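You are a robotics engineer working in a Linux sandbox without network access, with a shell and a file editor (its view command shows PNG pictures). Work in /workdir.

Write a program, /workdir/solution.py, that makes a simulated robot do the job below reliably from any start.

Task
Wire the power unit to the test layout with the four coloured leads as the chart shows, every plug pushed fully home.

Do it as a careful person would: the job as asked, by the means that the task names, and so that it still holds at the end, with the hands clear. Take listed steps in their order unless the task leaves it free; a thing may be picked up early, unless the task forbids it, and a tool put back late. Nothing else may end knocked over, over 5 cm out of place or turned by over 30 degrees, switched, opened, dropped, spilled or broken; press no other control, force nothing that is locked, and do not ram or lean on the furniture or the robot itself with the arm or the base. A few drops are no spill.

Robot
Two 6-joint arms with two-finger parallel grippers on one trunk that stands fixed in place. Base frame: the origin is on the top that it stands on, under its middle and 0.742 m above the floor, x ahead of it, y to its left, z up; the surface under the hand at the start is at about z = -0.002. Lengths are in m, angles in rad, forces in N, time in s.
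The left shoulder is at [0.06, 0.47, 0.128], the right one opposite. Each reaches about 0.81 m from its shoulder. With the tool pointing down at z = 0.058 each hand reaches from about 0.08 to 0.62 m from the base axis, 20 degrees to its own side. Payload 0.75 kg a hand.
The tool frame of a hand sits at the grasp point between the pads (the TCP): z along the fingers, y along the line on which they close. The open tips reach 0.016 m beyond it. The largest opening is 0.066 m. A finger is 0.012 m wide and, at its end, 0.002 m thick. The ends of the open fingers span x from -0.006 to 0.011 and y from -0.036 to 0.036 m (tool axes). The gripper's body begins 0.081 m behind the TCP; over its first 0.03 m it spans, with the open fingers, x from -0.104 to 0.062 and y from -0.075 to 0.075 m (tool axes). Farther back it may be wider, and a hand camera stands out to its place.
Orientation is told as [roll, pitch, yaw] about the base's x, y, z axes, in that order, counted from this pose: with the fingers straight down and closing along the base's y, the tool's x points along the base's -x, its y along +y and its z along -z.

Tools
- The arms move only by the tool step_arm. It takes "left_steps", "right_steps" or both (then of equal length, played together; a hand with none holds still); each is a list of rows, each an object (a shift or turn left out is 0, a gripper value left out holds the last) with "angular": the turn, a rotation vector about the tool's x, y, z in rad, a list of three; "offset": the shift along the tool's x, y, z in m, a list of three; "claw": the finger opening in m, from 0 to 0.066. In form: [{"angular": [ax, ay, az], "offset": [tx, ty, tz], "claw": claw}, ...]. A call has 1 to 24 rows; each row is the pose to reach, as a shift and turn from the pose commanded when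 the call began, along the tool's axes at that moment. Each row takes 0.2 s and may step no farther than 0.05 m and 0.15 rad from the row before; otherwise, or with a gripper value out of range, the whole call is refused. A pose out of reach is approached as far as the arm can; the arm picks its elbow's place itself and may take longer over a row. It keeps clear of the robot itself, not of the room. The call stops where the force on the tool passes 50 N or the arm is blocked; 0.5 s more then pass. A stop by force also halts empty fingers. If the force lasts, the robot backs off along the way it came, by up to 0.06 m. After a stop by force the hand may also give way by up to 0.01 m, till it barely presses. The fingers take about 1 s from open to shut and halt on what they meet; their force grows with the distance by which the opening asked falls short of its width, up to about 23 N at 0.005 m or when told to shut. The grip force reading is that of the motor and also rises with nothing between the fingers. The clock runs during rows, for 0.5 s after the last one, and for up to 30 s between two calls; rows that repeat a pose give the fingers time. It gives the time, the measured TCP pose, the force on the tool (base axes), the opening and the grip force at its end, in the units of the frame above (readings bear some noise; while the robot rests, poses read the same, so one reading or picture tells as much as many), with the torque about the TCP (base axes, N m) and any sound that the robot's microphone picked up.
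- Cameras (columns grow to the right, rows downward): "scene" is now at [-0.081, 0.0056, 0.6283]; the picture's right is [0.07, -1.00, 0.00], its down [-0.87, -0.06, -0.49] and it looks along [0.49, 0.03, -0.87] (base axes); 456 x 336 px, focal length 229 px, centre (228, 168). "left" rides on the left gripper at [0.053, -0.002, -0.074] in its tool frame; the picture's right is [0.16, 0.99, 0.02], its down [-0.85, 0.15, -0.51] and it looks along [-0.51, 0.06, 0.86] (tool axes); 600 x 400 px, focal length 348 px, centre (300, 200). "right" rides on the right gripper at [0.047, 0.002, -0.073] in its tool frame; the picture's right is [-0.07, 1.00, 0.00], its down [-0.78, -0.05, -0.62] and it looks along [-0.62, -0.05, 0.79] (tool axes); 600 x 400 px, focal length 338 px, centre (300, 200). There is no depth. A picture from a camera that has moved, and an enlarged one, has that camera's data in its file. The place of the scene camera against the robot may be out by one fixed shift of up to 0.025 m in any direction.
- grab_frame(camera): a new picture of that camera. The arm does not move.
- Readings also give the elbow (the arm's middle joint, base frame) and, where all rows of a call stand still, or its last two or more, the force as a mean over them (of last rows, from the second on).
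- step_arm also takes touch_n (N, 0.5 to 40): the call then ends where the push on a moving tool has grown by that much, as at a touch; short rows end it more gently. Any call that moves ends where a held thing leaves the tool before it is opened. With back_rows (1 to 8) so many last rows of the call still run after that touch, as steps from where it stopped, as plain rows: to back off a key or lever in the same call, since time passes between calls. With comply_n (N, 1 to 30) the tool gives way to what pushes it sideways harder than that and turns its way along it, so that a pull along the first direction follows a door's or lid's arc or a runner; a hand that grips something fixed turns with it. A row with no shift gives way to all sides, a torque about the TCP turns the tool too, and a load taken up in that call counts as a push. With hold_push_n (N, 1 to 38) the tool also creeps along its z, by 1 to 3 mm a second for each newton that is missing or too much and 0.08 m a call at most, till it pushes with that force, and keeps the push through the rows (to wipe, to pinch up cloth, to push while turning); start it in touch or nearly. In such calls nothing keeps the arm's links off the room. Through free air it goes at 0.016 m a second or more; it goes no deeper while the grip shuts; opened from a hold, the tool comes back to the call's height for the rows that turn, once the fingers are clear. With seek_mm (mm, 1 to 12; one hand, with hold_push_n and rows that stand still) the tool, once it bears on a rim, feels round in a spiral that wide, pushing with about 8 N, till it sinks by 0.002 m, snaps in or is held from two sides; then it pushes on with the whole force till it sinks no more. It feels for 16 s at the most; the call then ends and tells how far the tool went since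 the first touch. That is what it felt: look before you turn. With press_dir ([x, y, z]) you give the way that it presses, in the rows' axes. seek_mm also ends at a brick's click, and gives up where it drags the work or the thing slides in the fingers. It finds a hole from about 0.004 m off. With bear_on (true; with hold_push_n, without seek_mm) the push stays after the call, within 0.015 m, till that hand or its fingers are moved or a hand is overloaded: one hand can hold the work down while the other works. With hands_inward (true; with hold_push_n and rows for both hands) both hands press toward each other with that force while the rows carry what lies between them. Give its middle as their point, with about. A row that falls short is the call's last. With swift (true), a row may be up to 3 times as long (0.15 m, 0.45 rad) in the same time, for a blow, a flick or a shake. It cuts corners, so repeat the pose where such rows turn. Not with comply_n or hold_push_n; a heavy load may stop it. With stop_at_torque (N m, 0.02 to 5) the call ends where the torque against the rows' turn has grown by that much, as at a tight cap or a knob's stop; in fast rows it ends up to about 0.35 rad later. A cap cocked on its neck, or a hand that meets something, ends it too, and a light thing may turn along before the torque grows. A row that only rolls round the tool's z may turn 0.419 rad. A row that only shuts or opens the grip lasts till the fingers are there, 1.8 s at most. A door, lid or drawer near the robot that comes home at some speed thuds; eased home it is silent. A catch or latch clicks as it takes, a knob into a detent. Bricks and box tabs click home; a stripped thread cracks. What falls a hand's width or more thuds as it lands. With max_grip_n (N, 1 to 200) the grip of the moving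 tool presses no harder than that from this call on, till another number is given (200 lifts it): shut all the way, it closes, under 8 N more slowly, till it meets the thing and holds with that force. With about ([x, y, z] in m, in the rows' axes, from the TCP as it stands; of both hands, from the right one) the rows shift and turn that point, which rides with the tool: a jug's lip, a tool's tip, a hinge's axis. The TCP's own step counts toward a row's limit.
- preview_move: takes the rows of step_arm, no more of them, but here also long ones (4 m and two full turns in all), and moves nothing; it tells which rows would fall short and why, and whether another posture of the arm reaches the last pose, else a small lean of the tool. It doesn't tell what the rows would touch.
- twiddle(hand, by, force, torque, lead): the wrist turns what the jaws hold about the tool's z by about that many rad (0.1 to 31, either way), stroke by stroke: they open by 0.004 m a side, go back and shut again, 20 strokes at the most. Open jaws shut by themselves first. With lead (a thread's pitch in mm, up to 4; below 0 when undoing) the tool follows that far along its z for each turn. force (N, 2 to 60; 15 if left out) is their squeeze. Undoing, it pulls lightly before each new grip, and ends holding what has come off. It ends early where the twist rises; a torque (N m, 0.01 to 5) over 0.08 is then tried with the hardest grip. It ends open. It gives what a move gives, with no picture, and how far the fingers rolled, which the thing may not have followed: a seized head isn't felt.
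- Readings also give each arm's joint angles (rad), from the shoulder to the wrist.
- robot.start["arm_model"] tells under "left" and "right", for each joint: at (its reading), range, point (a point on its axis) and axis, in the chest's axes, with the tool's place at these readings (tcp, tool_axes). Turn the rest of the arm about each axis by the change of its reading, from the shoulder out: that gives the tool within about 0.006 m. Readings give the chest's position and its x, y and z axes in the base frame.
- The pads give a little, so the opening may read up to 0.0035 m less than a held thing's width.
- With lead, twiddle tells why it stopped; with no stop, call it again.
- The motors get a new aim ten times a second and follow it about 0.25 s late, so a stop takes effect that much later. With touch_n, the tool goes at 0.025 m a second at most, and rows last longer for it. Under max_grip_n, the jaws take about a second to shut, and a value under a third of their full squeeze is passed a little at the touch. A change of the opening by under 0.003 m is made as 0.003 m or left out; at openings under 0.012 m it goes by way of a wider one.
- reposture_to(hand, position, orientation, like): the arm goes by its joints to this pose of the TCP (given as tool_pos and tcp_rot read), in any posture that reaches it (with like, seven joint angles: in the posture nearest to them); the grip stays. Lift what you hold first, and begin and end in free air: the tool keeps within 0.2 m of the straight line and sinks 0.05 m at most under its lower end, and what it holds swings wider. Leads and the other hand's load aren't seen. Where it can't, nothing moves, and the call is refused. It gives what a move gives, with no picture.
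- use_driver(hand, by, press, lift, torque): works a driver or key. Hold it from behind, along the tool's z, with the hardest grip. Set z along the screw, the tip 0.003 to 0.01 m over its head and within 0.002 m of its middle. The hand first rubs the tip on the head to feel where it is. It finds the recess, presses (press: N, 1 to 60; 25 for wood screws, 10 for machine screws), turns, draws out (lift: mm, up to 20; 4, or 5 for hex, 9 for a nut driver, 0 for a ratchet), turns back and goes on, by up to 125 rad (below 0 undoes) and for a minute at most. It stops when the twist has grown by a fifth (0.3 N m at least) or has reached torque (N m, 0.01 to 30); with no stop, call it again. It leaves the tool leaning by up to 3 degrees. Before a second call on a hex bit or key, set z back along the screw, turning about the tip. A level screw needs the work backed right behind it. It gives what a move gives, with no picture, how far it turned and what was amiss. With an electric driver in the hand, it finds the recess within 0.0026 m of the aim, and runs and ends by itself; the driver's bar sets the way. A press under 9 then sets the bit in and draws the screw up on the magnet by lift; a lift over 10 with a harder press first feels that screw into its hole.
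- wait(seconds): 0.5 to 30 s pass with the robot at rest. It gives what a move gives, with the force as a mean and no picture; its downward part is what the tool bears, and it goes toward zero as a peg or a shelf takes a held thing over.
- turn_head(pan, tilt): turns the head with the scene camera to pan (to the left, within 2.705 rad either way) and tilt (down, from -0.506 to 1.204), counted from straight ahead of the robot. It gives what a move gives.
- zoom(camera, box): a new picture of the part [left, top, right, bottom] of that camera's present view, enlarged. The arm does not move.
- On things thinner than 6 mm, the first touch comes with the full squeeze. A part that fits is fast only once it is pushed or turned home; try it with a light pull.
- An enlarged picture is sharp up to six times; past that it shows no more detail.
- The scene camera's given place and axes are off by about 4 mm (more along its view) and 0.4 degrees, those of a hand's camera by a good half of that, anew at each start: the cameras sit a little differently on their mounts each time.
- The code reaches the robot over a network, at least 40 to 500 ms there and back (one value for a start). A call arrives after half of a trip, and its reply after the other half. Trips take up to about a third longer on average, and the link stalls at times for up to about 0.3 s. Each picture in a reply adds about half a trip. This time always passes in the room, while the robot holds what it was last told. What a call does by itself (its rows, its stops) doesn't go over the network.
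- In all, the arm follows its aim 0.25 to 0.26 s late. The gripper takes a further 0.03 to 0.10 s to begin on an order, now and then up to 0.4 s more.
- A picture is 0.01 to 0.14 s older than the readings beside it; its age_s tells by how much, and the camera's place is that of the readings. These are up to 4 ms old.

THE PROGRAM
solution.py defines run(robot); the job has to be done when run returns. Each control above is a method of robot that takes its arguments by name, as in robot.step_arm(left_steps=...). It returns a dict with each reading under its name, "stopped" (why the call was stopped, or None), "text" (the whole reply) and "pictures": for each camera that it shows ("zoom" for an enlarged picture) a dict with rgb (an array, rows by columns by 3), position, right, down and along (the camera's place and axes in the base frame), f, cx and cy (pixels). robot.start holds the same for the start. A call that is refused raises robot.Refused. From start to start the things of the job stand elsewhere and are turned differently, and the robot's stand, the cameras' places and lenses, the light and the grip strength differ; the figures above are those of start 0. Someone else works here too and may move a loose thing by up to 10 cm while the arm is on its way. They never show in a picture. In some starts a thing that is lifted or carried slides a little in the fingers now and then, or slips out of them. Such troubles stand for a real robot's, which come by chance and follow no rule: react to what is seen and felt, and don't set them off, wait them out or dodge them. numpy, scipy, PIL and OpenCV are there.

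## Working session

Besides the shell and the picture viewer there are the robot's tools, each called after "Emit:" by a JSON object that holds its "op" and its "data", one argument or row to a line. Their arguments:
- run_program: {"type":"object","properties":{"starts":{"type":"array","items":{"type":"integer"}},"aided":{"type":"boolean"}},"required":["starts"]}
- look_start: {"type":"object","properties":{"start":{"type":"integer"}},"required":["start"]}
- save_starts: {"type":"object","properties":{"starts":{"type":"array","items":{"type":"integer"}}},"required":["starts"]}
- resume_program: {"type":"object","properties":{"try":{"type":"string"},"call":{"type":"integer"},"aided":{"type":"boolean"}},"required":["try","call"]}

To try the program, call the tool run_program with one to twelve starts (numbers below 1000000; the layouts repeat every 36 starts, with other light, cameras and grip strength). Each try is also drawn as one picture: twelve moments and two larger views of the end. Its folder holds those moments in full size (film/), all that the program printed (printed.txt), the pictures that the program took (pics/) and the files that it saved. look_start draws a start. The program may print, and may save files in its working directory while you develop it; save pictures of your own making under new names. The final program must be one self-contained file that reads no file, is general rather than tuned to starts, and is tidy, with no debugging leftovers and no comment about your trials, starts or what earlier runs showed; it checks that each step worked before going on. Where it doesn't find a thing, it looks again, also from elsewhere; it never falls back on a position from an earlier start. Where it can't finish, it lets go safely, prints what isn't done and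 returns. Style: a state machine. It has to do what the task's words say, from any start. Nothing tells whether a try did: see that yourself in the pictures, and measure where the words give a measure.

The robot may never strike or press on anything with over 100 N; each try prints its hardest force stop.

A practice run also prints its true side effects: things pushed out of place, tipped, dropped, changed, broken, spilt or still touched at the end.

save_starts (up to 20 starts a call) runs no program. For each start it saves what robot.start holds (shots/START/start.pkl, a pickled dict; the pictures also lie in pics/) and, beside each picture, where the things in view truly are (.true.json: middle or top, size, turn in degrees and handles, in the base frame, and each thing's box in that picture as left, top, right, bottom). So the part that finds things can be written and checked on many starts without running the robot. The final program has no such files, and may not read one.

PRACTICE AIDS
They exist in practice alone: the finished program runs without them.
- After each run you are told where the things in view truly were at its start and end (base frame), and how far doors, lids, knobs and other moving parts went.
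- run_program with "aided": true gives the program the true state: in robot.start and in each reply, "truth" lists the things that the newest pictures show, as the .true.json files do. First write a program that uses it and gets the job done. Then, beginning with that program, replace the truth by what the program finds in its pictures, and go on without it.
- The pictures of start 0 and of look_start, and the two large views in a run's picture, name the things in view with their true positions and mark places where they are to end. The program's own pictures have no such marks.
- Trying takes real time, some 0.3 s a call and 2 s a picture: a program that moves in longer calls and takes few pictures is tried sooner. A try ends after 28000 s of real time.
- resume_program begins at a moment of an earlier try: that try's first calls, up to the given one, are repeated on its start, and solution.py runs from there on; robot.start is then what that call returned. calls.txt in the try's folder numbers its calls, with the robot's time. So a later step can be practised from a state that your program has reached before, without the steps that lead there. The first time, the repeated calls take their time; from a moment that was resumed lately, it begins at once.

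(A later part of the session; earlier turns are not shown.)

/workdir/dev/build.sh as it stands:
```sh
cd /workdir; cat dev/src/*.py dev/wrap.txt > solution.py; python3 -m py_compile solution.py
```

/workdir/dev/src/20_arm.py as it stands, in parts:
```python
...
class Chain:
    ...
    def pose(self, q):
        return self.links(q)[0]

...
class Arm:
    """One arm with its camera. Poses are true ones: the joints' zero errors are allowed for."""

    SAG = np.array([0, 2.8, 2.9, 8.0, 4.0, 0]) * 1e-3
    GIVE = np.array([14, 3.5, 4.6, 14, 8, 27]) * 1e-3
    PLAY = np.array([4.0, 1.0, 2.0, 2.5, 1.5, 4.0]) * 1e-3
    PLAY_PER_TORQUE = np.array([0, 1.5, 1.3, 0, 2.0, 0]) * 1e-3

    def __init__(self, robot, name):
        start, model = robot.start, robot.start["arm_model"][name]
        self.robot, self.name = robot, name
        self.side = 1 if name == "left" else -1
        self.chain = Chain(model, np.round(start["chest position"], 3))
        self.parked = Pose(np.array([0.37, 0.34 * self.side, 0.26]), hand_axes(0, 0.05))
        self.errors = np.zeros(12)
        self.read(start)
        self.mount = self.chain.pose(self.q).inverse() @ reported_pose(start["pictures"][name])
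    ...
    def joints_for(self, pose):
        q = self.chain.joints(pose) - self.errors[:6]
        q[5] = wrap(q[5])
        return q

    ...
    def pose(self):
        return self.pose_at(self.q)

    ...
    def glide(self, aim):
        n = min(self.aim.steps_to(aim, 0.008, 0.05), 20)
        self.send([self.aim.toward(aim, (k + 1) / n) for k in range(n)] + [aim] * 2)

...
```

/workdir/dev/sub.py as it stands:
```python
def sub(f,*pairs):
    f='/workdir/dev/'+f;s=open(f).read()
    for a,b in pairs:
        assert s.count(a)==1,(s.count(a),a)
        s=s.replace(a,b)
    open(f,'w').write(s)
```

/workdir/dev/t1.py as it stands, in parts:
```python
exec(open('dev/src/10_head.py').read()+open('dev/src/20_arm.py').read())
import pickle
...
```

```bash
cd /workdir/dev; cat src/50_plugs.py src/52_leads.py src/60_chart.py src/65_grasps.py; cat resume.py w.sh ps.sh r.sh pst.py
```

```text
# ---------------------------------------------------------------- plugs and cords

# How far a plug may stray from a guess: along and about its own x, y, z, and in size.
LYING = (0.01, 0.01, 0.003, 0.1, 0.05, 0.3, 0.03)
HELD = (0.005, 0.003, 0.004, 0.04, 0.2, 0.05, 0.001)
SEATED = (0.005, 0.002, 0.0002, 0.1, 0.03, 0.03, 0.001)


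def tint(picture, colour):
    """How strongly each pixel has a lead's colour; the bench's brightness counts as one."""
    if colour not in picture.tints:
        balanced = cv2.GaussianBlur(picture.rgb / picture.white, (0, 0), 0.5 if picture.f < 500 else 1.2)
        hue, saturation, value = cv2.split(cv2.cvtColor(balanced.astype(np.float32), cv2.COLOR_RGB2HSV))
        lead_hue, lead_saturation = LEADS[colour]
        like = np.clip((32 - abs((hue - lead_hue + 180) % 360 - 180)) / 14, 0, 1)
        picture.tints[colour] = like * value * np.clip(2 * saturation / lead_saturation - 0.6, 0, 1)
    return picture.tints[colour]


def circle_at(x, radius):
    angles = np.linspace(0, 2 * np.pi, 24, endpoint=False)
    return np.column_stack([np.full(24, x), radius * np.cos(angles), radius * np.sin(angles)])


def rounded_box(half, radius):
    ball = np.vstack([circle_at(np.sin(a), np.cos(a)) for a in np.linspace(-np.pi / 2, np.pi / 2, 9)])
    corners = np.array(list(product((-1, 1), repeat=3)))
    return np.vstack([c * (np.array(half) - radius) + radius * ball[np.all(ball * c > -1e-9, 1)] for c in corners])


@dataclass(eq=False)
class Plug:
    """A plug: the middle of its body with x toward the pin, and the body's width, which scales the rest."""

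    colour: str
    pose: Pose
    width: float
    roll: float = 0.0           # how far a twisted cord or a grip by the edges turns the body about its length
    match: float = 0.0          # the share of its outline that the pictures bear out
    beside: np.ndarray = None   # points of the leads that lie round it

    FACE, TIP, TAIL = 1.075, 1.775, -1.9
    BODY = rounded_box((FACE, 0.5, 0.5), 0.165)
    BOOT = np.vstack([circle_at(-FACE, 0.335), circle_at(TAIL, 0.205)])
    CORD = np.vstack([circle_at(TAIL + 0.05, 0.22), circle_at(TAIL - 1, 0.3)])

    @property
    def rise(self):
        """How high its middle is over the bench that it rests on; its stiff cord may stand it on its pin."""
        return self.width * max((abs(np.cos(self.roll)) + abs(np.sin(self.roll))) / 2, -2 * self.pose.R[2, 0])

    def point(self, along):
        return self.pose.outer([along * self.width, 0, 0])

    def pixels(self, picture, points):
        return picture.project(self.pose.outer(self.width * points @ turn([-self.roll, 0, 0])))

    def outline(self, picture):
        """Points of the model on its coloured outline, and the outline's normals in the picture."""
        hulls = []
        for part in (self.BODY, self.BOOT, self.CORD):
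            pixels = self.pixels(picture, part).astype(np.float32)
            order = cv2.convexHull(pixels, returnPoints=False)[:, 0]
            hulls.append((part[np.r_[order, order[0]]], pixels[np.r_[order, order[0]]]))
        points, normals = [], []
        for (part, pixels), count in zip(hulls, (80, 30)):
            sides = np.diff(pixels, axis=0)
            run = np.r_[0, np.cumsum(np.linalg.norm(sides, axis=1))]
            for at in np.interp((np.arange(count) + 0.5) / count * run[-1], run, np.arange(len(run))):
                k, t = int(at), at % 1
                pixel = (pixels[k] + t * sides[k]).tolist()
                if all(other is pixels or cv2.pointPolygonTest(other, pixel, False) < 0 for _, other in hulls):
                    points.append(part[k] + t * (part[k + 1] - part[k]))
                    normals.append([sides[k, 1], -sides[k, 0]])
        return np.array(points), unit(np.array(normals))

    def edges(self, picture, reach):
        """Looks across the outline for the colour's edge: model points, normals, pixels found, share found."""
        points, normals = self.outline(picture)
        scale = picture.f / np.linalg.norm(self.pose.p - picture.camera.p)
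        steps = np.linspace(-1, 1, 2 * int(reach * scale) + 9) * (int(reach * scale) + 4)
        lines = self.pixels(picture, points)[:, None] + normals[:, None] * steps[:, None]
        profiles = np.sqrt(sample(tint(picture, self.colour), lines) + 0.05)
        fall = ndimage.gaussian_filter1d(-profiles, 1.5, axis=1, order=1, mode="nearest")
        best = (fall * (1 - 0.4 * (steps / steps[-1]) ** 2)).argmax(1)
        rows = np.arange(len(points))
        found = fall[rows, best] > 0.022
        return points[found], normals[found] / scale, lines[rows, best][found], found.mean()

    def fouled(self, picture):
        """Whether a picture from behind shows a cord across the pin, where it would be pinched."""
        strip = np.array([[(x, y, 0.5) for y in np.linspace(-0.55, 0.55, 11)] for x in np.linspace(1.2, 1.7, 6)])
        colour = sum(sample(tint(picture, lead), self.pixels(picture, strip)) for lead in LEADS)
        return np.median(colour, axis=1).max() > 0.33

    def changed(self, change):
        """Shifted along and turned about its own axes (six numbers), and grown by a share (the seventh)."""
        pose = self.pose @ Pose(np.array(change[:3]), turn([0, *change[4:6]]))
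        return Plug(self.colour, pose, self.width * (1 + change[6]), self.roll + change[3])

    def fitted(self, pictures, spread):
        """The plug that fits the pictures; `spread` tells how far each number may stray from this one's."""
        def misfits(values):
            plug = self.changed(values * spread)
            return [((plug.pixels(picture, points) - pixels) * normals).sum(1)
                    for picture, (points, normals, pixels, _) in zip(pictures, edges)]

        def residuals(values):
            ratio = np.concatenate(misfits(values)) / noise
            return np.r_[0.3 * np.sign(ratio) * np.sqrt(np.log1p(ratio ** 2)) * noise / 0.0001, values]

        values = np.zeros(7)
        for limit in np.geomspace(0.0035, 0.0006, 5):
            edges = [self.changed(values * spread).edges(picture, limit) for picture in pictures]
            noise = limit / 4
            values = least_squares(residuals, values, method="lm", max_nfev=60).x
        plug = self.changed(values * spread)
        plug.match = min(edge[3] * np.sum(abs(misfit) < 0.0004) / max(len(misfit), 1)
                         for misfit, edge in zip(misfits(values), edges))
        return plug


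def best_fit(guesses, picture, spread, enough):
    """Fits one guess after the other till one matches well enough; gives the best."""
    fits = []
    for guess in guesses:
        fits.append(guess.fitted([picture], spread))
        if fits[-1].match > enough:
            break
    return max(fits, key=lambda fit: fit.match)


def lead_points(picture, room, colour):
    """Where on the bench the picture shows a lead, and half the lead's thickness at each of these points."""
    mask = cv2.medianBlur((tint(picture, colour) > 0.22).astype(np.uint8), 3)
    rays, eye = picture.rays(np.column_stack([columns, rows])), picture.camera
    keep = rays[:, 2] < -0.35
    for height in (0.2, 0.13, 0.07, SOCKET_HEIGHT, 0.005):
        points = eye.p + rays * min(room.bench + height - eye.p[2], 0) / np.minimum(rays[:, 2:], -0.35)
        for block in room.furniture + room.plugs:
            keep &= block.distance(points) > 0
        for block in room.stands:
            keep &= block.distance(points) > -0.02
    inside = cv2.distanceTransform(mask, cv2.DIST_L2, 5)[rows, columns] - 0.7
    return points[keep], (inside * eye.inner(points)[:, 2] / picture.f)[keep]


def thinned(points, step):
    return np.unique(np.round(points / step), axis=0) * step


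def plug_spots(points, thickness):
    """The middles of the places where a lead is as thick as a plug."""
    thick, spots = points[thickness > 0.0042], []
    while len(thick):
        near = np.linalg.norm(thick - thick[0], axis=1) < 0.03
        spots.append(thick[near].mean(0))
        thick = thick[~near]
    return spots


def plug_near(picture, room, colour, place, width):
    """The plug of a colour that lies nearest to a place in an enlarged picture, or None."""
    points, thickness = lead_points(picture, room, colour)
    spots = plug_spots(points, thickness)
    if not spots:
        return None
    middle = min(spots, key=lambda spot: np.linalg.norm(spot - place))

    def filled(yaw):
        x, y, _ = Pose.level(middle, yaw).inner(points[::5]).T / width
        return np.sum((abs(y) < np.where(x > -Plug.FACE, 0.55, 0.3)) & (x < Plug.FACE) & (x > Plug.TAIL - 0.3))

    def resting(yaw, pitch, roll):
        plug = Plug(colour, Pose(middle, turn([0, 0, yaw]) @ turn([0, pitch, 0])), width, roll)
        plug.pose.p = picture.on_plane(picture.project(middle), (room.bench + plug.rise) * UP, UP)
        return plug

    yaw = max(np.linspace(-np.pi, np.pi, 72), key=filled)
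    guesses = [resting(yaw + about, pitch, roll)
               for pitch, about, roll in product((0, 0.6), (0, np.pi), (0, 0.5, -0.5))]
    plug = best_fit(guesses, picture, LYING, 0.92)
    beside = [points[abs(plug.pose.inner(points)[:, 1]) > 0.013]]
    for other in set(LEADS) - {colour}:
        points, thickness = lead_points(picture, room, other)
        beside.append(points[thickness > 0.0005])
    plug.beside = thinned(np.vstack(beside), 0.001)
    return plug


# ---------------------------------------------------------------- chart

def lettering(rgb):
    """The light word in the middle of a dark patch, cut out and scaled to a common size; None if there is none."""
    grey = cv2.GaussianBlur(cv2.cvtColor(rgb, cv2.COLOR_RGB2GRAY), (0, 0), 0.8)
    _, light = cv2.threshold(grey, 0, 1, cv2.THRESH_OTSU)
    boxes = cv2.connectedComponentsWithStats(light)[2][1:, :4]
    low, high = boxes[:, :2], boxes[:, :2] + boxes[:, 2:]
    letters = (boxes[:, 3] > 0.2 * len(grey)) & np.all((low > 0) & (high < grey.shape[::-1]), axis=1)
    if not letters.any():
        return None
    (left, top), (right, bottom) = low[letters].min(0), high[letters].max(0)
    word = cv2.resize(grey[top:bottom, left:right].astype(np.float32), (96, 24), interpolation=cv2.INTER_AREA)
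    word = cv2.GaussianBlur(word, (0, 0), 1.2).ravel()
    return unit(word - word.mean())


def socket_label(picture, panel, index):
    """The lettering over a socket."""
    half = 0.53 * panel.spacing
    grid = front_grid(panel.socket(index), half, -half, 0.031, 0.005, 0.00025)
    return lettering(picture.colours_at(grid))


def chart_labels(picture, sheet):
    """The chart's dark label boxes: the colour of the line that ends at each, its lettering and its place."""
    grid = front_grid(sheet, 0.45, -0.45, 0.3, -0.05, 0.001)
    pixels = picture.project(grid).astype(np.float32)
    grey = cv2.cvtColor(picture.colours_at(grid), cv2.COLOR_RGB2GRAY)
    square, labels = np.float32([[0, 0], [1, 0], [1, 1], [0, 1]]), []
    for level in np.array([0.8, 0.6, 1.0]) * picture.white.mean():
        dark = (grey < level).astype(np.uint8)
        _, parts, stats, _ = cv2.connectedComponentsWithStats(1 - dark)
        dark |= (stats[:, 4] < 900)[parts]
        dark = cv2.morphologyEx(dark, cv2.MORPH_OPEN, np.ones((15, 5), np.uint8))
        for contour in cv2.findContours(dark, cv2.RETR_LIST, cv2.CHAIN_APPROX_NONE)[0]:
            area, contour = cv2.contourArea(contour), contour[:, 0]
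            corners = contour[np.argmax(contour @ (2 * square.T - 1), axis=0)]
            place = grid[corners[:, 1], corners[:, 0]].mean(0)
            if (not 900 < area < 9000 or abs(cv2.contourArea(corners) / area - 1) > 0.1
                    or any(np.linalg.norm(place - label[2]) < 0.01 for label in labels)):
                continue
            to_picture = cv2.getPerspectiveTransform(square, pixels[corners[:, 1], corners[:, 0]])

            def patch(left, right):
                spots = np.stack(np.meshgrid(np.linspace(left, right, 160), np.linspace(0.02, 0.98, 60)), -1)
                return cv2.perspectiveTransform(spots, to_picture).astype(np.float32)

            line, colour = max((sample(tint(picture, colour), patch(*side)).mean(), colour)
                               for colour in LEADS for side in ((-0.35, -0.1), (1.1, 1.35)))
            word = lettering(cv2.remap(picture.rgb, patch(0.01, 0.99), None, cv2.INTER_CUBIC))
            if line > 0.04 and word is not None:
                labels.append((colour, word, place))
    return labels


def match_labels(chart, names):
    """The socket for each lead's colour on one panel, or None while in doubt; three settle the fourth."""
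    likeness = np.array([[max([word @ name for shown, word, _ in chart if shown == colour for name in words],
                              default=0.0) for words in names] for colour in LEADS])
    rows, sockets = linear_sum_assignment(-likeness)
    sure = likeness[rows, sockets] > np.maximum(0.8, np.sort(likeness, axis=1)[:, -2] + 0.1)
    note("   labels", sockets, likeness[rows, sockets].round(2))
    return dict(zip(LEADS, sockets)) if sure.sum() >= len(LEADS) - 1 else None


# ---------------------------------------------------------------- grasps

PLUGGING_TILTS = (0.38, 0.27, 0.5)


@dataclass
class Grasp:
    """A way to take a plug by its sides. One that is not fit for plugging in serves to lay it out better."""

    about: float = 0.0
    tilt: float = PLUGGING_TILTS[0]
    roll: float = 0.0
    along: float = -0.002
    opening: float = 0.027
    crowded: bool = False       # whether cords may lie in the fingers' way

    def cost(self, tilts):
        fit = self.about == 0 and self.tilt in tilts and abs(self.roll) < 0.3
        return (3 * (not fit) + abs(self.tilt - tilts[0] * fit) + 8 * abs(self.roll)
                + 200 * abs(self.along - Grasp.along) + 100 * (Grasp.opening - self.opening))

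    def pose(self, plug, height=0.0):
        axes = plug.pose.R @ hand_axes(self.about, self.tilt, self.roll)
        up = turn(self.roll * heading(plug.pose.yaw + self.about)) @ UP
        tips = np.array(list(product((-0.004, 0.008), (-self.opening / 2, self.opening / 2), [0.016])))
        sunk = max(0.0, 0.0005 - plug.rise - ((tips - GRIP) @ axes[2]).min())
        return Pose.putting(GRIP, plug.pose.outer([self.along, 0, 0]) + (height + sunk) * up, axes)

    def has_room(self, plug):
        x, y, _ = Pose.level(plug.pose.p, plug.pose.yaw).inner(plug.beside).T
        return self.crowded or np.sum((abs(x - self.along) < 0.008) & (abs(y) < self.opening / 2 + 0.004)) < 4

    def suits(self, room, arm, plug, side):
        """Whether an arm can make this grasp, and then turn the plug to the units without looping its cord."""
        q = arm.joints_for(self.pose(plug))
        return ((self.about != 0 or abs(arm.side * (q[5] - q[0]) - swing(plug.pose, side)) < np.pi)
                and all(room.allows(arm, self.pose(plug, height), self.opening, 0.005) for height in (0, LIFT)))


GRASPS = [Grasp(*values) for values in product(
    (0, np.pi), PLUGGING_TILTS + (0.0, -0.25, -0.5), (0, 0.11, -0.11, 0.25, -0.25, 0.42, -0.42),
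    (-0.002, -0.006, 0.002, 0.007), (0.027, 0.021))]


def swing(pose, side):
    """How far a plug is turned from the units, counted round the way in which its lead's end on that side lies."""
    return wrap(pose.yaw - side) + side


def best_grasp(room, arm, plug, task, last_resort):
    """The best grasp that the arm and the fingers have room for; as a last resort, one in spite of cords."""
    grasps = sorted(GRASPS, key=lambda grasp: grasp.cost(task.tilts))
    for grasp in grasps + [replace(grasp, crowded=True) for grasp in grasps if last_resort]:
        if grasp.has_room(plug) and grasp.suits(room, arm, plug, task.side):
            return grasp
    return None


def plugging_tilts(room, arm, socket):
    """The tilts of the fingers with which an arm can serve a socket, with something to spare."""
    def works(tilt, place):
        return room.allows(arm, Pose.putting(GRIP, socket.outer(place), hand_axes(socket.yaw, tilt)), 0.012, 0.001)

    return [tilt for tilt in PLUGGING_TILTS if all(works(tilt + spare, place) for spare, place in product(
        (-0.06, 0.03), ([-0.016, 0, 0], [-0.042, 0, 0])))]


def cord_pinch(room, arm, cord, others, near):
    """A pose that pinches the cord where it lies free, as close to a place as can be; None if there is none."""
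    spots = thinned(cord, 0.008)
    for spot in spots[np.argsort(np.linalg.norm(spots - near, axis=1))]:
        piece = cord[np.linalg.norm(cord - spot, axis=1) < 0.016]
        middle = piece.mean(0)
        if (len(piece) < 20 or not 0.035 < np.linalg.norm(middle - near) < 0.25
                or cdist([middle], others).min(initial=1.0) < 0.016):
            continue
        direction = np.linalg.svd(piece - middle)[2][0]
        for roll, tilt, about in product((0, 0.25, -0.25, 0.45, -0.45), (-0.25, 0.25, -0.45, 0.45, 0), (0, np.pi)):
            axes = hand_axes(np.arctan2(direction[1], direction[0]) + about, tilt, roll)
            pose = Pose.putting(GRIP, np.r_[middle[:2], room.bench + 0.004], axes)
            if all(room.allows(arm, pose.shifted(height * UP), 0.018, 0.004) for height in (0.004, LIFT)):
                return pose
    return None


"""resume.py RUN CALL STATE COLOUR SIDE(left/right) [python]: writes solution.py that goes on from that moment"""
from lib import *
import re,base64,zlib,subprocess
run,i,st,col,side=sys.argv[1],int(sys.argv[2]),*sys.argv[3:6];extra=sys.argv[6] if len(sys.argv)>6 else 'pass'
L,arms,P,panels=calibrated(run)
start={k:v for k,v in L[0][2].items() if k not in('truth','pictures')};start['pictures']={c:dict(p) for c,p in L[0][2]['pictures'].items()}
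lines=[l for l in open(f'/workdir/runs/{run}/out.txt') if l.startswith('[') and int(l[1:l.index(']')])<=i]
home=[re.findall(r"'([^']*)'",l) for l in lines if '== release' in l]
held=[[float(x) for x in re.findall(r'-?\d+\.\d*',l)] for l in lines if ' held ' in l][-1]
bench=float([l for l in lines if ' bench ' in l and 'both' in l][-1].split()[-1])
hand=[l for l in lines if ' == ' in l][-1].split()[3]
D=dict(start=start,E={h:a.errors for h,a in arms.items()},W={h:a.whites for h,a in arms.items()},V=[p.values for p in panels],home=home,held=held,bench=bench,hand=hand)
blob=base64.b64encode(zlib.compress(pickle.dumps(D))).decode()
subprocess.run(['sh','/workdir/dev/build.sh'])
open('/workdir/solution.py','a').write(f'''
def _run(robot):
    import base64,zlib
    D=_pickle.loads(zlib.decompress(base64.b64decode("{blob}")))
    for p in D['start']['pictures'].values(): p['rgb']=np.zeros((400,600,3),np.uint8)
    robot.start=D['start'];j=Job(robot);now=robot.wait(seconds=0.5)
    for a in j.arms:
        a.errors=D['E'][a.name];a.whites=D['W'][a.name];a.read(now);a.opening=0.0 if a.width<0.016 else a.width;a.anchor()
    j.panels=[Panel(v) for v in D['V']];j.calibrated=True;j.room.furnish(j.panels);j.room.bench=D['bench'];j.heights=[D['bench']];keep(j)
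    for arm,panel,name,order in zip(j.arms,j.panels,("power unit","test layout"),((0,1,2,3),(2,0,3,1))):
        for c,k in zip(LEADS,order):
            so=panel.socket(k);sv,t=max([(e,plugging_tilts(j.room,e,so)) for e in (arm,j.arms[arm is j.arms[0]])],key=lambda o:min(len(o[1]),2))
            j.task=Connection(c,name,so,arm.side,arm,sv,t or PLUGGING_TILTS);j.connections.append(j.task);j.mark([c,name] in D['home'])
    j.task=[t for t in j.connections if t.colour=="{col}" and t.side=={1 if side=='left' else -1}][0]
    j.arm=j.arms[D['hand']=='right'];v=D['held'];j.widths=[v[6]/1000];j.cords={{c:np.zeros((0,3)) for c in LEADS}}
    j.held=Pose(GRIP,FINGERS_DOWN)@Pose(np.array(v[:3])/1000,Rotation.from_euler('ZYX',[v[3],v[4],0],degrees=True).as_matrix())
    {extra}
    state=j.{st}
    while state and state!=getattr(j,"stop",j.scan_bench):
        note("==",state.__name__);state=state()
''')
# short view: troubles and pushes only
for r in "$@"; do echo "--- $r"; sh /workdir/dev/v.sh $r | grep -v -e ' seen ' -e ' held ' -e ' hole ' -e ' seat ' -e ' both ' -e 'shut 0.01[01]' -e labels -e ' cpu ' | sed 's/\(CAL 0.....[0-9]\)[0-9]*\( \[[^]]*\]\).*/\1\2/' | cut -c1-130 | awk '/PUSHED 0 True/{s=s" "$5; next}{print} END{print "ok:" s}'; done
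# pushes: one line per push: depth/force by stage
for r in "$@"; do echo "--- $r"; grep -e ' push ' -e PUSHED /workdir/runs/$r/out.txt | sed 's/  */ /g; s/\[ /[/g; s/ \]/]/g; s/\.\([] ]\)/\1/g' | awk '/PUSHED/{print $1, s, $4; s=""; next}{gsub(/[][]/,""); s=s" |"$5","$6","$7" F"(-$8)","$9","$10 ($11?"*":"")}'; done
grep -v 'hardest' /workdir/runs/$1/out.txt | sed 's/  */ /g; s/\[ /[/g; s/ \]/]/g; s/about=//; s/tilt=//; s/roll=//; s/along=//; s/opening=//' | awk -F'[][]' -v a=$2 -v b=$3 '$2>=a && $2<=b' | cut -c1-120
import glob,re,sys,collections,numpy as np
num=lambda s:[float(x) for x in re.findall(r'-?\d+\.?\d*',s)]
R=[]
for f in sorted(glob.glob('/workdir/runs/%s_*/out.txt'%sys.argv[1])+glob.glob('/workdir/runs/%s_*/out.txt'%sys.argv[-1])*(len(sys.argv)>2)):
    cur=[]
    for l in open(f):
        if '== push_home' in l: cur=[];who=l.split('push_home')[1].strip()
        if ' push (' in l: cur.append(num(l)[1:]+['snap' in l])
        if 'PUSHED' in l:
            k=next((i for i,c in enumerate(cur) if c[-1]),None)
            R.append((f.split('/')[3],who,k,cur))
print(sorted(collections.Counter((r[1][:1],-1 if r[2] is None else r[2]) for r in R).items()))
for r in R:
    if r[2] and r[2]>=9: print(r[0],r[1],' '.join('%.1f/%d,%d'%(c[2],-c[5],c[6]) for c in r[3][4:]))
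print('before snap',np.percentile([-r[3][r[2]-1][5] for r in R if r[2]],[5,50,90,99,100]))
```

```bash
cd /workdir/dev; python3 pst.py 031 026; ls ../runs | tail -20; sh ps.sh 031_start159 | cut -c1-700; sh r.sh 031_start159 225 300
```

```text
[(('l', -1), 1), (('l', 3), 8), (('l', 4), 6), (('l', 5), 20), (('l', 6), 61), (('l', 7), 3), (('l', 9), 1), (('r', -1), 4), (('r', 2), 3), (('r', 3), 7), (('r', 4), 5), (('r', 5), 11), (('r', 6), 29), (('r', 7), 26), (('r', 8), 9), (('r', 9), 2)]
026_start121 left ('green', 'power unit') 1.7/16,1 1.9/20,3 2.8/26,6 4.7/27,6 9.9/28,5 15.6/36,8
031_start150 right ('blue', 'test layout') 5.6/11,1 5.6/13,-1 5.8/14,-4 6.7/17,-8 8.6/18,-8 10.7/20,-11 10.6/22,-13
031_start158 right ('blue', 'test layout') 6.2/14,-1 6.3/15,-5 6.4/17,-8 6.5/19,-11 6.5/21,-13 10.0/21,-13
before snap [ 7.  16.  18.  21.3 28. ]
026_start140
026_start143
027_start135
028_start135
029_start84
030_start84
031_start146
031_start149
031_start150
031_start151
031_start152
031_start153
031_start154
031_start155
031_start158
031_start159
031_start161
031_start171
032_start159
033_start159
--- 031_start159
[145]  |1.7,0.3,0.3 F4,-1,0 |2.5,0.3,0.2 F6,-1,1 |3,0,0.2 F8,-1,-0 |3.9,0.3,0.1 F11,-1,2 |4.4,0.4,0.1 F13,-2,1 |5,0.4,0.2 F16,-3,4 |8.6,0.3,0 F15,-4,2* |8.8,0.5,-0.3 F22,-8,5* True
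[197]  |1.6,-0.2,0.7 F5,-1,2 |2.1,-0.3,0.7 F6,-2,1 |3.2,-0.2,0.6 F9,-1,1 |3.7,-0.1,0.7 F10,-2,1 |4.1,-0.3,0.8 F13,-2,1 |6.9,0.1,0.8 F13,-1,1 |8.2,-0.1,0.7 F16,-4,3* |8.2,0,0.6 F19,-6,4* True
[251]  |1.6,-2.1,-0.1 F5,-2,-1 |3.6,-0.4,0.5 F6,0,0 |3.7,-0.5,0.5 F8,-1,-2 |4.4,-0.4,0.6 F10,1,-1 |4.8,-0.4,0.7 F12,-0,-1 |5.2,-0.4,0.3 F13,-1,1 |5.3,-0.4,0.3 F15,-4,0 |5.5,-0.4,0.4 F17,-6,1 |5.5,-0.1,0.4 F18,-8,2 |5.8,0.1,0.3 F20,-10,3 |6.1,0.1,0.3 F22,-11,4 |6.3,0.2,0.3 F22,-11,2 |6.3,0.4,0.2 F25,-17,3 False
[281]  |5.8,0.1,-0.5 F5,0,0 |5.9,0.2,-0.5 F5,0,0 |5.9,0.2,-0.4 F9,-1,0 |6.2,0.6,-0.3 F11,1,1 |6.2,0.5,-0.3 F11,-0,-0 |6.2,0.4,-0.2 F13,-2,-0 False
[301]  |4.9,-1.3,0.9 F-1,8,-9 |5,-1.3,0.9 F1,10,-2 |5.1,-1.1,0.9 F3,9,-0 |5.1,-1.2,1 F5,9,-5 |5.2,-1.1,1 F7,10,-0 |5.2,-1,0.9 F8,9,0 False
[365]  |2.6,0,0.4 F5,1,4 |2.7,-0.1,0.6 F6,-1,-1 |3.3,-0,0.5 F8,-1,-2 |3.8,-0.1,0.5 F11,-1,-2 |4.7,0.2,0.6 F12,-0,-2 |5.3,0.2,0.5 F15,-5,1 |7.3,0.1,0.4 F16,-6,0 |9.3,-0,0.3 F18,-8,2* |9.3,-0,0.3 F19,-9,2* True
[416]  |1.2,0.1,1.3 F4,-2,-0 |1.7,-0,1.1 F7,-2,2 |2.4,0,1.1 F9,-2,0 |2.8,0,1.1 F12,-2,-2 |3.2,-0,1.1 F13,-1,-1 |3.6,0.1,1.2 F15,-4,-1 |4.1,0,1.2 F17,-5,0 |6.6,0.1,1.1 F16,-5,-0 |8.3,0,0.9 F21,-9,3* |8.3,0.2,0.9 F23,-12,3* True
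[467]  |1.5,0.3,-0.1 F5,0,2 |2.2,0.5,0.1 F7,0,0 |2.5,0.5,0.1 F9,1,-0 |2.8,0.5,-0.1 F9,-1,-1 |3.2,0.7,-0 F11,-0,-1 |5.6,0.7,0.1 F16,0,2 |9,0.7,-0.1 F18,1,4* |9.1,1,-0.5 F30,5,11* True
[519]  |0.7,0,0.7 F6,1,2 |1.8,0.4,0.8 F9,1,3 |2.1,0.5,0.8 F11,1,2 |2.1,0.5,0.8 F12,2,1 |2.5,0.6,0.8 F13,-0,-0 |5.1,0.7,1.1 F16,3,2 |7.7,0.8,0.8 F22,3,6* |7.8,0.9,0.5 F33,4,13* True
[569]  |2,0,0 F5,-0,1 |2.4,0.1,0.2 F7,1,-1 |3.3,0.4,0 F10,-1,1 |3.6,0.4,-0 F12,1,1 |4.2,0.7,-0.1 F13,0,1 |6.6,0.6,-0.1 F16,1,4 |8.9,0.8,0 F22,2,5* |9,0.9,-0.5 F31,2,11* True
[619]  |0.2,-0,-0.1 F4,1,-0 |0.4,0,-0.2 F7,0,0 |0.7,0.5,0.1 F8,1,0 |1.1,0.6,0.2 F10,-0,-1 |1.1,0.7,0.2 F11,1,-1 |2,0.7,0 F15,1,1 |5.5,0.7,0.1 F17,3,3* |6.9,0.8,-0 F24,5,7* True
[226] held blue [3.2 0.1 -2.2] ypr [0.3 17.2 1.5] w 12.23 m 0.84 0.011
[226] == carry right ('blue', 'test layout')
[228] == line_up right ('blue', 'test layout')
[230] settle [1.5 -1.6 0.3] [-1. -3. -0.] 0.4
[231] held blue [3.1 0. -2.1] ypr [-0.4 15.8 0.6] w 12.23 m 0.88 0.011
[231] hole 0.96 [-0. 0. -0.4]
[231] == enter right ('blue', 'test layout')
[232] settle [-0. 1.8 0.8] [-2. -3. -0.] 0.5
[233] settle [-0.5 -0.2 0.3] [-2. -4. -0.] 0.3
[234] settle [-0.9 -1.1 0.] [-1. -1. 0.] 0.2
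[235] settle [-0.7 -0.5 0.9] [0. 1. -0.] 0.2
[236] settle [2.1 1.4 0.8] [-0. -1. 0.] 0.7
[236] == push_home right ('blue', 'test layout')
[237] push (4, 0.001) [1.6 -2.1 -0.1] [-5. -2. -1.] 
[238] push (6, 0.001) [3.6 -0.4 0.5] [-6. 0. 0.] 
[239] push (8, 0.001) [3.7 -0.5 0.5] [-8. -1. -2.] 
[240] push (10, 0.001) [4.4 -0.4 0.6] [-10. 1. -1.] 
[241] push (12, 0.001) [4.8 -0.4 0.7] [-12. -0. -1.] 
[242] push (12, 0.004) [5.2 -0.4 0.3] [-13. -1. 1.] 
[243] push (12, 0.007) [5.3 -0.4 0.3] [-15. -4. 0.] 
[244] push (12, 0.01) [5.5 -0.4 0.4] [-17. -6. 1.] 
[245] push (12, 0.013) [5.5 -0.1 0.4] [-18. -8. 2.] 
[246] push (12, 0.016) [5.8 0.1 0.3] [-20. -10. 3.] 
[247] push (12, 0.019) [6.1 0.1 0.3] [-22. -11. 4.] 
[248] push (12, 0.022) [6.3 0.2 0.3] [-22. -11. 2.] 
[249] push (12, 0.025) [6.3 0.4 0.2] [-25. -17. 3.] 
[251] held blue [2.9 -0. -2.] ypr [-0.9 16.1 0.1] w 12.23 m 0.84 0.011
[251] PUSHED 0 False [-2.8 0.1 0.3] -0.0
[252] settle [-4.9 0.7 -0.] [3. 4. -6.] 0.7
[253] settle [-9.7 1.4 -0.] [5. 5. -9.] 1.0
[254] settle [-15.6 2.2 -0.1] [8. 6. -13.] 1.2
[254] == line_up right ('blue', 'test layout')
[255] !! stopped in row 4 (right hand): the force on the tool changed by as much as was asked; the commanded pose now li
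[255] line_up: the right arm stopped in row 4 (right hand): the force on the tool changed by as much as was asked; the c
[255] == let_go right ('blue', 'test layout')
[258] == begin_round right ('blue', 'test layout')
[258] == check_socket right ('blue', 'test layout')
[262] seat blue [-3.4 -0. 0.] 1.0
[264] seat blue [-3.4 0.4 0.] 1.0
[264] == take_again right ('blue', 'test layout')
[267] settle [-1.4 -1. 0.2] [-2. -4. 0.] 0.4
[268] settle [-0.8 1.9 0.7] [-1. -2. 0.] 1.6
[269] settle [1.4 0.5 3.2] [1. 1. 0.] 0.9
[270] settle [0.4 -0.7 0.8] [1. 1. 0.] 0.2
[271] settle [0.4 1.2 1.8] [1. 1. 0.] 0.7
[272] shut 0.0112 [1.9 2.1 -0.17]
[273] held blue [3.4 0.1 0.6] ypr [2.1 24.4 0.9] w 12.23 m 0.87 0.0112
[273] == push_home right ('blue', 'test layout')
[274] push (4, 0.001) [5.8 0.1 -0.5] [-5. 0. 0.] 
[275] push (6, 0.001) [5.9 0.2 -0.5] [-5. 0. 0.] 
[276] push (8, 0.001) [5.9 0.2 -0.4] [-9. -1. 0.] 
[277] push (10, 0.001) [6.2 0.6 -0.3] [-11. 1. 1.] 
[278] push (12, 0.001) [6.2 0.5 -0.3] [-11. -0. -0.] 
[279] push (12, 0.004) [6.2 0.4 -0.2] [-13. -2. -0.] 
[281] held blue [3.4 0. 0.5] ypr [0.4 24.3 0.2] w 12.23 m 0.86 0.011
[281] PUSHED 0 False [-2.6 -0. -0.1] -0.0
[282] settle [-5. 0.5 -0.] [6. 7. -5.] 0.1
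[283] settle [-9.9 1.1 -0.] [8. 7. -10.] 0.4
[284] settle [-15.5 2.1 -0.1] [16. 22. -6.] 1.1
[284] == line_up right ('blue', 'test layout')
[286] settle [-17.1 2.2 0.2] [14. 16. -3.] 1.3
[287] held blue [3.7 0.1 0.1] ypr [1.6 24.3 0.9] w 12.23 m 0.86 0.0111
[287] hole 0.37 [-0. -6.4 -6.4]
[287] == enter right ('blue', 'test layout')
[288] settle [-12.3 2.2 -0.1] [19. 25. -7.] 1.5
[289] settle [-8.6 1.8 -0.1] [20. 23. -7.] 1.5
[290] settle [-8.5 2.3 0.] [18. 22. -6.] 1.4
[291] settle [-6. 2.1 -0.1] [17. 21. -6.] 1.3
[292] settle [-6. 2.1 -0.] [15. 18. -6.] 1.5
[293] settle [-3.5 1.9 -0.] [15. 19. -5.] 1.5
[293] == push_home right ('blue', 'test layout')
[294] push (4, 0.001) [4.9 -1.3 0.9] [1. 8. -9.] 
[295] push (6, 0.001) [5. -1.3 0.9] [-1. 10. -2.] 
[296] push (8, 0.001) [5.1 -1.1 0.9] [-3. 9. -0.] 
[297] push (10, 0.001) [5.1 -1.2 1.] [-5. 9. -5.] 
[298] push (12, 0.001) [5.2 -1.1 1.] [-7. 10. -0.] 
[299] push (12, 0.004) [5.2 -1. 0.9] [-8. 9. 0.] 
```

```bash
cd /workdir/dev; for r in 032_start159 033_start159; do echo "--- $r"; cat ../runs/$r/out.txt | cut -c1-260; done
```

```text
--- 032_start159
[3] == back_out
[4]      pull (4, 0.001) [ 5.8  0.1 -0.8] [4. 1. 1.] 
[5]      pull (6, 0.001) [ 5.8  0.1 -0.8] [ 6.  0. -1.] 
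[6]      pull (8, 0.001) [ 5.7  0.1 -0.8] [ 9.  1. -2.] 
[7]      pull (10, 0.001) [ 5.7  0.1 -0.9] [11.  0.  2.] 
[8]      pull (12, 0.001) [ 5.6  0.1 -1. ] [12. -0. -0.] 
[9]      pull (12, 0.004) [ 5.5  0.2 -0.9] [14.  3. -0.] 
[10]      pull (12, 0.007) [ 5.6  0.2 -0.7] [15.  4.  1.] 
[11]      pull (12, 0.01) [ 5.5  0.1 -0.8] [17.  7.  0.] 
[12]      pull (15, 0.01) [ 5.4 -0.  -0.8] [18.  5. -2.] 
[13]      pull (18, 0.01) [-85.3  27.1  -6.2] [-0.  2. -0.] 
[14]      settle [-0.6  1.3  0. ] [-0. -1. -0.] 0.5
[15]      settle [ 0.5 -0.7  0.2] [ 0.  0. -0.] 0.4
[16]      settle [-0.4  0.2  0.8] [0. 2. 0.] 0.7
[16] == line_up
[18]      settle [-0.5  0.7 -0.4] [ 0.  1. -1.] 0.3
[19]    held blue [ 2.9 -0.  -1.7] ypr [-0.1 16.6  0.5] w 12.23 m 0.88 0.011
[19]    hole 0.96 [ 0.   0.1 -0.2]
[19] == enter
[20]      settle [ 0.5 -0.8 -1.1] [ 0.  1. -1.] 1.1
[21]      settle [-0.7 -1.3 -1.4] [ 1.  3. -0.] 1.6
[22]      settle [-1.   0.3  0.2] [ 1.  3. -1.] 1.3
[23]      settle [1.2 0.4 0.2] [ 0.  1. -1.] 1.3
[24]      settle [ 0.1  0.1 -0.1] [ 1.  2. -1.] 1.4
[25]      settle [0.8 0.1 0. ] [-0.  2.  1.] 1.6
[25] == push_home
[26]      push (4, 0.001) [ 2.1 -0.1  0.2] [-3.  0. -1.] 
[27]      push (6, 0.001) [ 3.1 -0.2  0.1] [-5.  1. -2.] 
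[28]      push (8, 0.001) [ 3.8 -0.2  0.5] [-7.  0. -1.] 
[29]      push (10, 0.001) [ 4.1 -0.2  0.6] [-9.  0. -8.] 
[30]      push (12, 0.001) [ 4.7 -0.2  0.4] [-11.   1.  -4.] 
[31]      push (12, 0.004) [ 4.8 -0.2  0.4] [-12.  -1.  -3.] 
[32]      push (12, 0.007) [ 5.1 -0.1  0.4] [-13.  -2.  -1.] 
[33]      push (12, 0.01) [ 5.5 -0.3  0.1] [-16.  -5.   1.] 
[34]      push (15, 0.01) [ 7.5 -0.1  0.3] [-17.  -3.   0.] 
[35]    !! stopped in row 4 (right hand): the arm was blocked; the commanded pose is now the measured one
[35] Traceback (most recent call last):
  File "solution.py", line 1644, in run
    try: _run(_Rec(robot))
         ~~~~^^^^^^^^^^^^^
  File "solution.py", line 1667, in _run
    note("==",state.__name__);state=state()
                                    ~~~~~^^
  File "solution.py", line 1508, in push_home
    push(force, lead)
    ~~~~^^^^^^^^^^^^^
  File "solution.py", line 308, in push
    self.glide(self.chain.pose(aimed + self.joints_for(ahead) - q + give @ (force * direction + relief)))
    ~~~~~~~~~~^^^^^^^^^^^^^^^^^^^^^^^^^^^^^^^^^^^^^^^^^^^^^^^^^^^^^^^^^^^^^^^^^^^^^^^^^^^^^^^^^^^^^^^^^^^
  File "solution.py", line 267, in glide
    self.send([self.aim.toward(aim, (k + 1) / n) for k in range(n)] + [aim] * 2)
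    ~~~~~~~~~^^^^^^^^^^^^^^^^^^^^^^^^^^^^^^^^^^^^^^^^^^^^^^^^^^^^^^^^^^^^^^^^^^^
  File "solution.py", line 238, in send
    self.give_up(reply["stopped"] or "could not reach a pose")
    ~~~~~~~~~~~~^^^^^^^^^^^^^^^^^^^^^^^^^^^^^^^^^^^^^^^^^^^^^^
  File "solution.py", line 243, in give_up
    raise Setback(f"the {self.name} arm {reason}")
<run_path>.Setback: the right arm stopped in row 4 (right hand): the arm was blocked; the commanded pose is now the measured one

[35] cpu 0.9701962
--- 033_start159
[4] 4 0.001 [ 6.   0.1 -0.3] [-5.  0. -1.] 0.028 [-0.034 -0.02  -0.014 -0.017  0.    -0.   ] 
[5] 5 0.001 [ 6.   0.1 -0.3] [-6. -0. -1.] 0.032 [-0.041 -0.02  -0.015 -0.02  -0.    -0.   ] 
[6] 6 0.001 [ 6.   0.1 -0.3] [-7. -2. -4.] 0.036 [-0.049 -0.02  -0.015 -0.022 -0.001 -0.   ] 
[7] 7 0.001 [ 6.1 -0.  -0.3] [-8.  0. -2.] 0.039 [-0.056 -0.017 -0.014 -0.024 -0.001 -0.   ] 
[8] 8 0.001 [ 6.1 -0.  -0.2] [-9. -0. -2.] 0.043 [-0.063 -0.017 -0.014 -0.026 -0.001 -0.   ] 
[9] 9 0.001 [ 6.  -0.  -0.2] [-9. -1. -3.] 0.048 [-0.069 -0.017 -0.012 -0.032 -0.004  0.004] 
[10] 10 0.001 [ 6.1 -0.  -0.2] [-10.   2.  -0.] 0.052 [-0.076 -0.016 -0.011 -0.034 -0.005  0.002] 
[11] 11 0.001 [ 6.1 -0.  -0.2] [-11.  -0.   0.] 0.056 [-0.083 -0.016 -0.012 -0.037 -0.005  0.002] 
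[12] 12 0.001 [ 6.1 -0.  -0.3] [-14.   2.   4.] 0.061 [-0.09  -0.015 -0.014 -0.041 -0.004  0.002] 
[13] 13 0.001 [ 6.1 -0.  -0.3] [-14.   0.   2.] 0.066 [-0.097 -0.019 -0.017 -0.045 -0.004  0.002] 
[14] 14 0.001 [ 6.1 -0.  -0.3] [-16.   1.   1.] 0.071 [-0.104 -0.019 -0.018 -0.048 -0.005  0.002] 
[15] 15 0.001 [ 6.2 -0.  -0.3] [-16.   1.   0.] 0.075 [-0.111 -0.019 -0.018 -0.051 -0.006  0.002] 
[16] 16 0.001 [ 6.2 -0.2 -0.2] [-17.   2.   0.] 0.08 [-0.119 -0.019 -0.018 -0.054 -0.007 -0.   ] 
[17] 17 0.001 [ 6.2 -0.2 -0.2] [-18.   1.  -1.] 0.084 [-0.126 -0.019 -0.019 -0.056 -0.007 -0.   ] 
[18]    !! stopped in row 3 (right hand): the arm was blocked; the commanded pose is now the measured one
[18] 18 0.001 the right arm stopped in row 3 (right hand): the arm was blocked; the commanded pose is now the measured one [-18.41   1.61  -0.82]
[20] 2 0.007 [ 6.  -0.  -0.5] [-4. -3.  2.] 0.02 [-0.026 -0.008 -0.019 -0.007  0.002 -0.005] 
[21] 4 0.007 [ 6.1 -0.2 -0.5] [-7. -3.  0.] 0.028 [-0.039 -0.012 -0.013 -0.017 -0.007 -0.   ] 
[22] 6 0.007 [ 6.1 -0.1 -0.5] [-9. -2.  0.] 0.037 [-0.054 -0.012 -0.014 -0.022 -0.008 -0.001] 
[23] 8 0.007 [ 6.1 -0.1 -0.5] [-11.  -4.   1.] 0.046 [-0.068 -0.015 -0.009 -0.029 -0.014  0.001] 
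[24] 10 0.007 [ 6.1 -0.3 -0.5] [-13.  -3.   3.] 0.055 [-0.083 -0.013 -0.014 -0.033 -0.013 -0.001] 
[25] 12 0.007 [ 6.2 -0.2 -0.5] [-14.  -2.   3.] 0.064 [-0.097 -0.016 -0.015 -0.039 -0.015 -0.001] 
[26] 14 0.007 [ 6.1 -0.2 -0.5] [-17.  -1.   6.] 0.074 [-0.111 -0.017 -0.019 -0.048 -0.014  0.001] 
[27] 16 0.007 [ 6.2 -0.3 -0.4] [-19.  -4.  -3.] 0.085 [-0.125 -0.023 -0.021 -0.055 -0.019  0.001] 
[28]    !! stopped in row 4 (right hand): the arm was blocked; the commanded pose is now the measured one
[28] 18 0.007 the right arm stopped in row 4 (right hand): the arm was blocked; the commanded pose is now the measured one [-18.79  -0.32  -2.72]
[30] 3 0.007 [ 6.  -0.3 -0.7] [-7. -6.  1.] 0.027 [-0.038 -0.015 -0.008 -0.012 -0.012 -0.004] 
[31] 6 0.007 [ 6.1 -0.3 -0.7] [-10.  -4.   3.] 0.04 [-0.06  -0.015 -0.01  -0.02  -0.014 -0.004] 
[32] 9 0.007 [ 6.1 -0.3 -0.6] [-13.  -4.   4.] 0.054 [-0.082 -0.017 -0.012 -0.029 -0.016 -0.004] 
[33] 12 0.007 [ 6.1 -0.3 -0.6] [-17.  -2.   3.] 0.068 [-0.102 -0.021 -0.013 -0.04  -0.019 -0.002] 
[34] 15 0.007 [ 6.2 -0.3 -0.6] [-19.  -2.   2.] 0.082 [-0.124 -0.023 -0.017 -0.049 -0.021 -0.002] 
[35]    !! stopped in row 3 (right hand): the arm was blocked; the commanded pose is now the measured one
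[35] 18 0.007 the right arm stopped in row 3 (right hand): the arm was blocked; the commanded pose is now the measured one [ 0.6 -0.8 -2.6]
[37] 10 0.007 [ 6.1 -0.2 -0.7] [-14.  -6.  -1.] 0.055 [-0.08  -0.013 -0.027 -0.034 -0.007 -0.004] 
[38]    !! stopped in row 7 (right hand): the arm was blocked; the commanded pose is now the measured one
[38] 20 0.007 the right arm stopped in row 7 (right hand): the arm was blocked; the commanded pose is now the measured one [-0.4 -1.5 -2.7]
[39] cpu 0.668080677
```

```bash
cd /workdir/dev; cat > tmp/e.py <<'E'
import sys; sys.path.insert(0,'.')
from sub import sub
sub('src/20_arm.py',
('''            self.glide(self.chain.pose(aimed + self.joints_for(ahead) - q + give @ (force * direction + relief)))
''','''            lag = aimed + self.joints_for(ahead) - q + give @ (force * direction + relief) - self.q
            self.glide(self.chain.pose(self.q + np.clip(lag, -self.MOST_LAG, self.MOST_LAG)))
'''),
('''    PLAY_PER_TORQUE = np.array([0, 1.5, 1.3, 0, 2.0, 0]) * 1e-3
''','''    PLAY_PER_TORQUE = np.array([0, 1.5, 1.3, 0, 2.0, 0]) * 1e-3
    MOST_LAG = 0.115
'''))
E
python3 tmp/e.py
python3 resume.py 031_start159 251 push_home blue right "j.hole=j.task.socket; j.PUSHES=([(force, 0.001) for force in range(4, 13, 2)] + [(12, 0.004), (12, 0.007)]+ [(force, 0.01) for force in range(12, 46, 3)]); j.stop=j.back_out"
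```

```text
bash: tmp/e.py: No such file or directory
python3.13: can't open file '/workdir/dev/tmp/e.py': [Errno 2] No such file or directory
```

Emit:
{"op": "resume_program", "data": {
  "try": "031_start159",
  "call": 251
}}

```text
start 159: the program ran to its end; ended at 459 s after 13 calls; force stops 0; side effects: wr blue lead b is still touched; picture: runs/034_start159/film.png
truly, at the start (base frame, m): red lead middle [0.258, 0.015, 0.002]; red plug middle [0.259, 0.314, 0.006], turned -36.0 degrees; red plug middle [0.258, -0.285, 0.006], turned -171.0 degrees; blue lead middle [0.21, 0.073, 0.002]; blue plug middle [0.234, 0.326, 0.006], turned 19.0 degrees; blue plug middle [0.211, -0.187, 0.006], turned 113.0 degrees; green lead middle [0.296, 0.094, 0.003]; green plug middle [0.37, 0.345, 0.006], turned 82.0 degrees; green plug middle [0.282, -0.18, 0.006], turned 117.0 degrees; yellow lead middle [0.086, 0.062, 0.002]; yellow plug middle [0.09, 0.325, 0.006], turned 114.0 degrees; yellow plug middle [0.123, -0.215, 0.006], turned 40.0 degrees; test layout chart middle [0.596, 0.045, 0.139], turned -97.0 degrees; grey model paint pot middle [0.602, -0.254, 0.023], turned 82.0 degrees; blue model paint pot middle [0.619, -0.318, 0.023], turned 19.0 degrees; yellow model paint pot middle [0.587, -0.369, 0.023], turned -51.0 degrees
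truly, at the end (base frame, m): red lead middle [0.256, 0.024, 0.008]; red plug middle [0.259, 0.305, 0.006], turned 69.0 degrees; red plug middle [0.337, -0.108, 0.032], turned -179.0 degrees; blue lead middle [0.16, 0.148, 0.007]; blue plug middle [0.234, 0.337, 0.006], turned 93.0 degrees; blue plug middle [0.347, 0.018, 0.033], turned -167.0 degrees; green lead middle [0.28, 0.071, 0.007]; green plug middle [0.371, 0.345, 0.006], turned 121.0 degrees; yellow lead middle [0.086, 0.062, 0.002]; yellow plug middle [0.09, 0.325, 0.006], turned 114.0 degrees; yellow plug middle [0.123, -0.215, 0.006], turned 40.0 degrees; test layout chart middle [0.596, 0.045, 0.139], turned -97.0 degrees; grey model paint pot middle [0.602, -0.254, 0.023], turned 82.0 degrees; blue model paint pot middle [0.619, -0.318, 0.023], turned 19.0 degrees
^^^^^^^
  File "solution.py", line 267, in glide
    self.send([self.aim.toward(aim, (k + 1) / n) for k in range(n)] + [aim] * 2)
    ~~~~~~~~~^^^^^^^^^^^^^^^^^^^^^^^^^^^^^^^^^^^^^^^^^^^^^^^^^^^^^^^^^^^^^^^^^^^
  File "solution.py", line 238, in send
    self.give_up(reply["stopped"] or "could not reach a pose")
    ~~~~~~~~~~~~^^^^^^^^^^^^^^^^^^^^^^^^^^^^^^^^^^^^^^^^^^^^^^
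  File "solution.py", line 243, in give_up
    raise Setback(f"the {self.name} arm {reason}")
<run_path>.Setback: the right arm stopped in row 3 (right hand): the arm was blocked; the commanded pose is now the measured one
```

```bash
cd /workdir/dev; for r in 034_start159; do echo "--- $r"; cat ../runs/$r/out.txt | cut -c1-200 | head -50; done
```

```text
--- 034_start159
[3] == push_home
[4]      push (4, 0.001) [ 6.   0.1 -0.3] [-5.  0. -1.] 
[5]      push (6, 0.001) [ 6.   0.1 -0.3] [-7. -1. -1.] 
[6]      push (8, 0.001) [ 6.   0.  -0.3] [-10.   0.  -2.] 
[7]      push (10, 0.001) [ 6.  -0.1 -0.3] [-10.   0.  -2.] 
[8]      push (12, 0.001) [ 6.1 -0.  -0.2] [-13.  -1.  -2.] 
[9]      push (12, 0.004) [ 6.1 -0.  -0.3] [-14.  -3.  -3.] 
[10]      push (12, 0.007) [ 6.1 -0.1 -0.3] [-16.  -5.  -1.] 
[11]      push (12, 0.01) [ 6.2 -0.1 -0.2] [-17.  -6.  -0.] 
[12]      push (15, 0.01) [ 6.4 -0.  -0.2] [-21.  -5.   7.] 
[13]    !! stopped in row 3 (right hand): the arm was blocked; the commanded pose is now the measured one
[13] Traceback (most recent call last):
  File "solution.py", line 1644, in run
    try: _run(_Rec(robot))
         ~~~~^^^^^^^^^^^^^
  File "solution.py", line 1667, in _run
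    note("==",state.__name__);state=state()
                                    ~~~~~^^
  File "solution.py", line 1508, in push_home
    push(force, lead)
    ~~~~^^^^^^^^^^^^^
  File "solution.py", line 308, in push
    self.glide(self.chain.pose(aimed + self.joints_for(ahead) - q + give @ (force * direction + relief)))
    ~~~~~~~~~~^^^^^^^^^^^^^^^^^^^^^^^^^^^^^^^^^^^^^^^^^^^^^^^^^^^^^^^^^^^^^^^^^^^^^^^^^^^^^^^^^^^^^^^^^^^
  File "solution.py", line 267, in glide
    self.send([self.aim.toward(aim, (k + 1) / n) for k in range(n)] + [aim] * 2)
    ~~~~~~~~~^^^^^^^^^^^^^^^^^^^^^^^^^^^^^^^^^^^^^^^^^^^^^^^^^^^^^^^^^^^^^^^^^^^
  File "solution.py", line 238, in send
    self.give_up(reply["stopped"] or "could not reach a pose")
    ~~~~~~~~~~~~^^^^^^^^^^^^^^^^^^^^^^^^^^^^^^^^^^^^^^^^^^^^^^
  File "solution.py", line 243, in give_up
    raise Setback(f"the {self.name} arm {reason}")
<run_path>.Setback: the right arm stopped in row 3 (right hand): the arm was blocked; the commanded pose is now the measured one

[13] cpu 0.529484457
```

```bash
cd /workdir/dev; python3 - <<'E'
from sub import sub
sub('src/20_arm.py',
('''            self.glide(self.chain.pose(aimed + self.joints_for(ahead) - q + give @ (force * direction + relief)))
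''','''            lag = aimed + self.joints_for(ahead) - q + give @ (force * direction + relief) - self.q
            self.glide(self.chain.pose(self.q + np.clip(lag, -self.MOST_LAG, self.MOST_LAG)))
'''),
('''    PLAY_PER_TORQUE = np.array([0, 1.5, 1.3, 0, 2.0, 0]) * 1e-3
''','''    PLAY_PER_TORQUE = np.array([0, 1.5, 1.3, 0, 2.0, 0]) * 1e-3
    MOST_LAG = 0.115
'''))
E
python3 resume.py 031_start159 251 push_home blue right "j.hole=j.task.socket; j.PUSHES=([(force, 0.001) for force in range(4, 13, 2)] + [(12, 0.004), (12, 0.007)]+ [(force, 0.01) for force in range(12, 46, 3)]); j.stop=j.back_out"; grep -c MOST_LAG ../solution.py
```

```text
2
```

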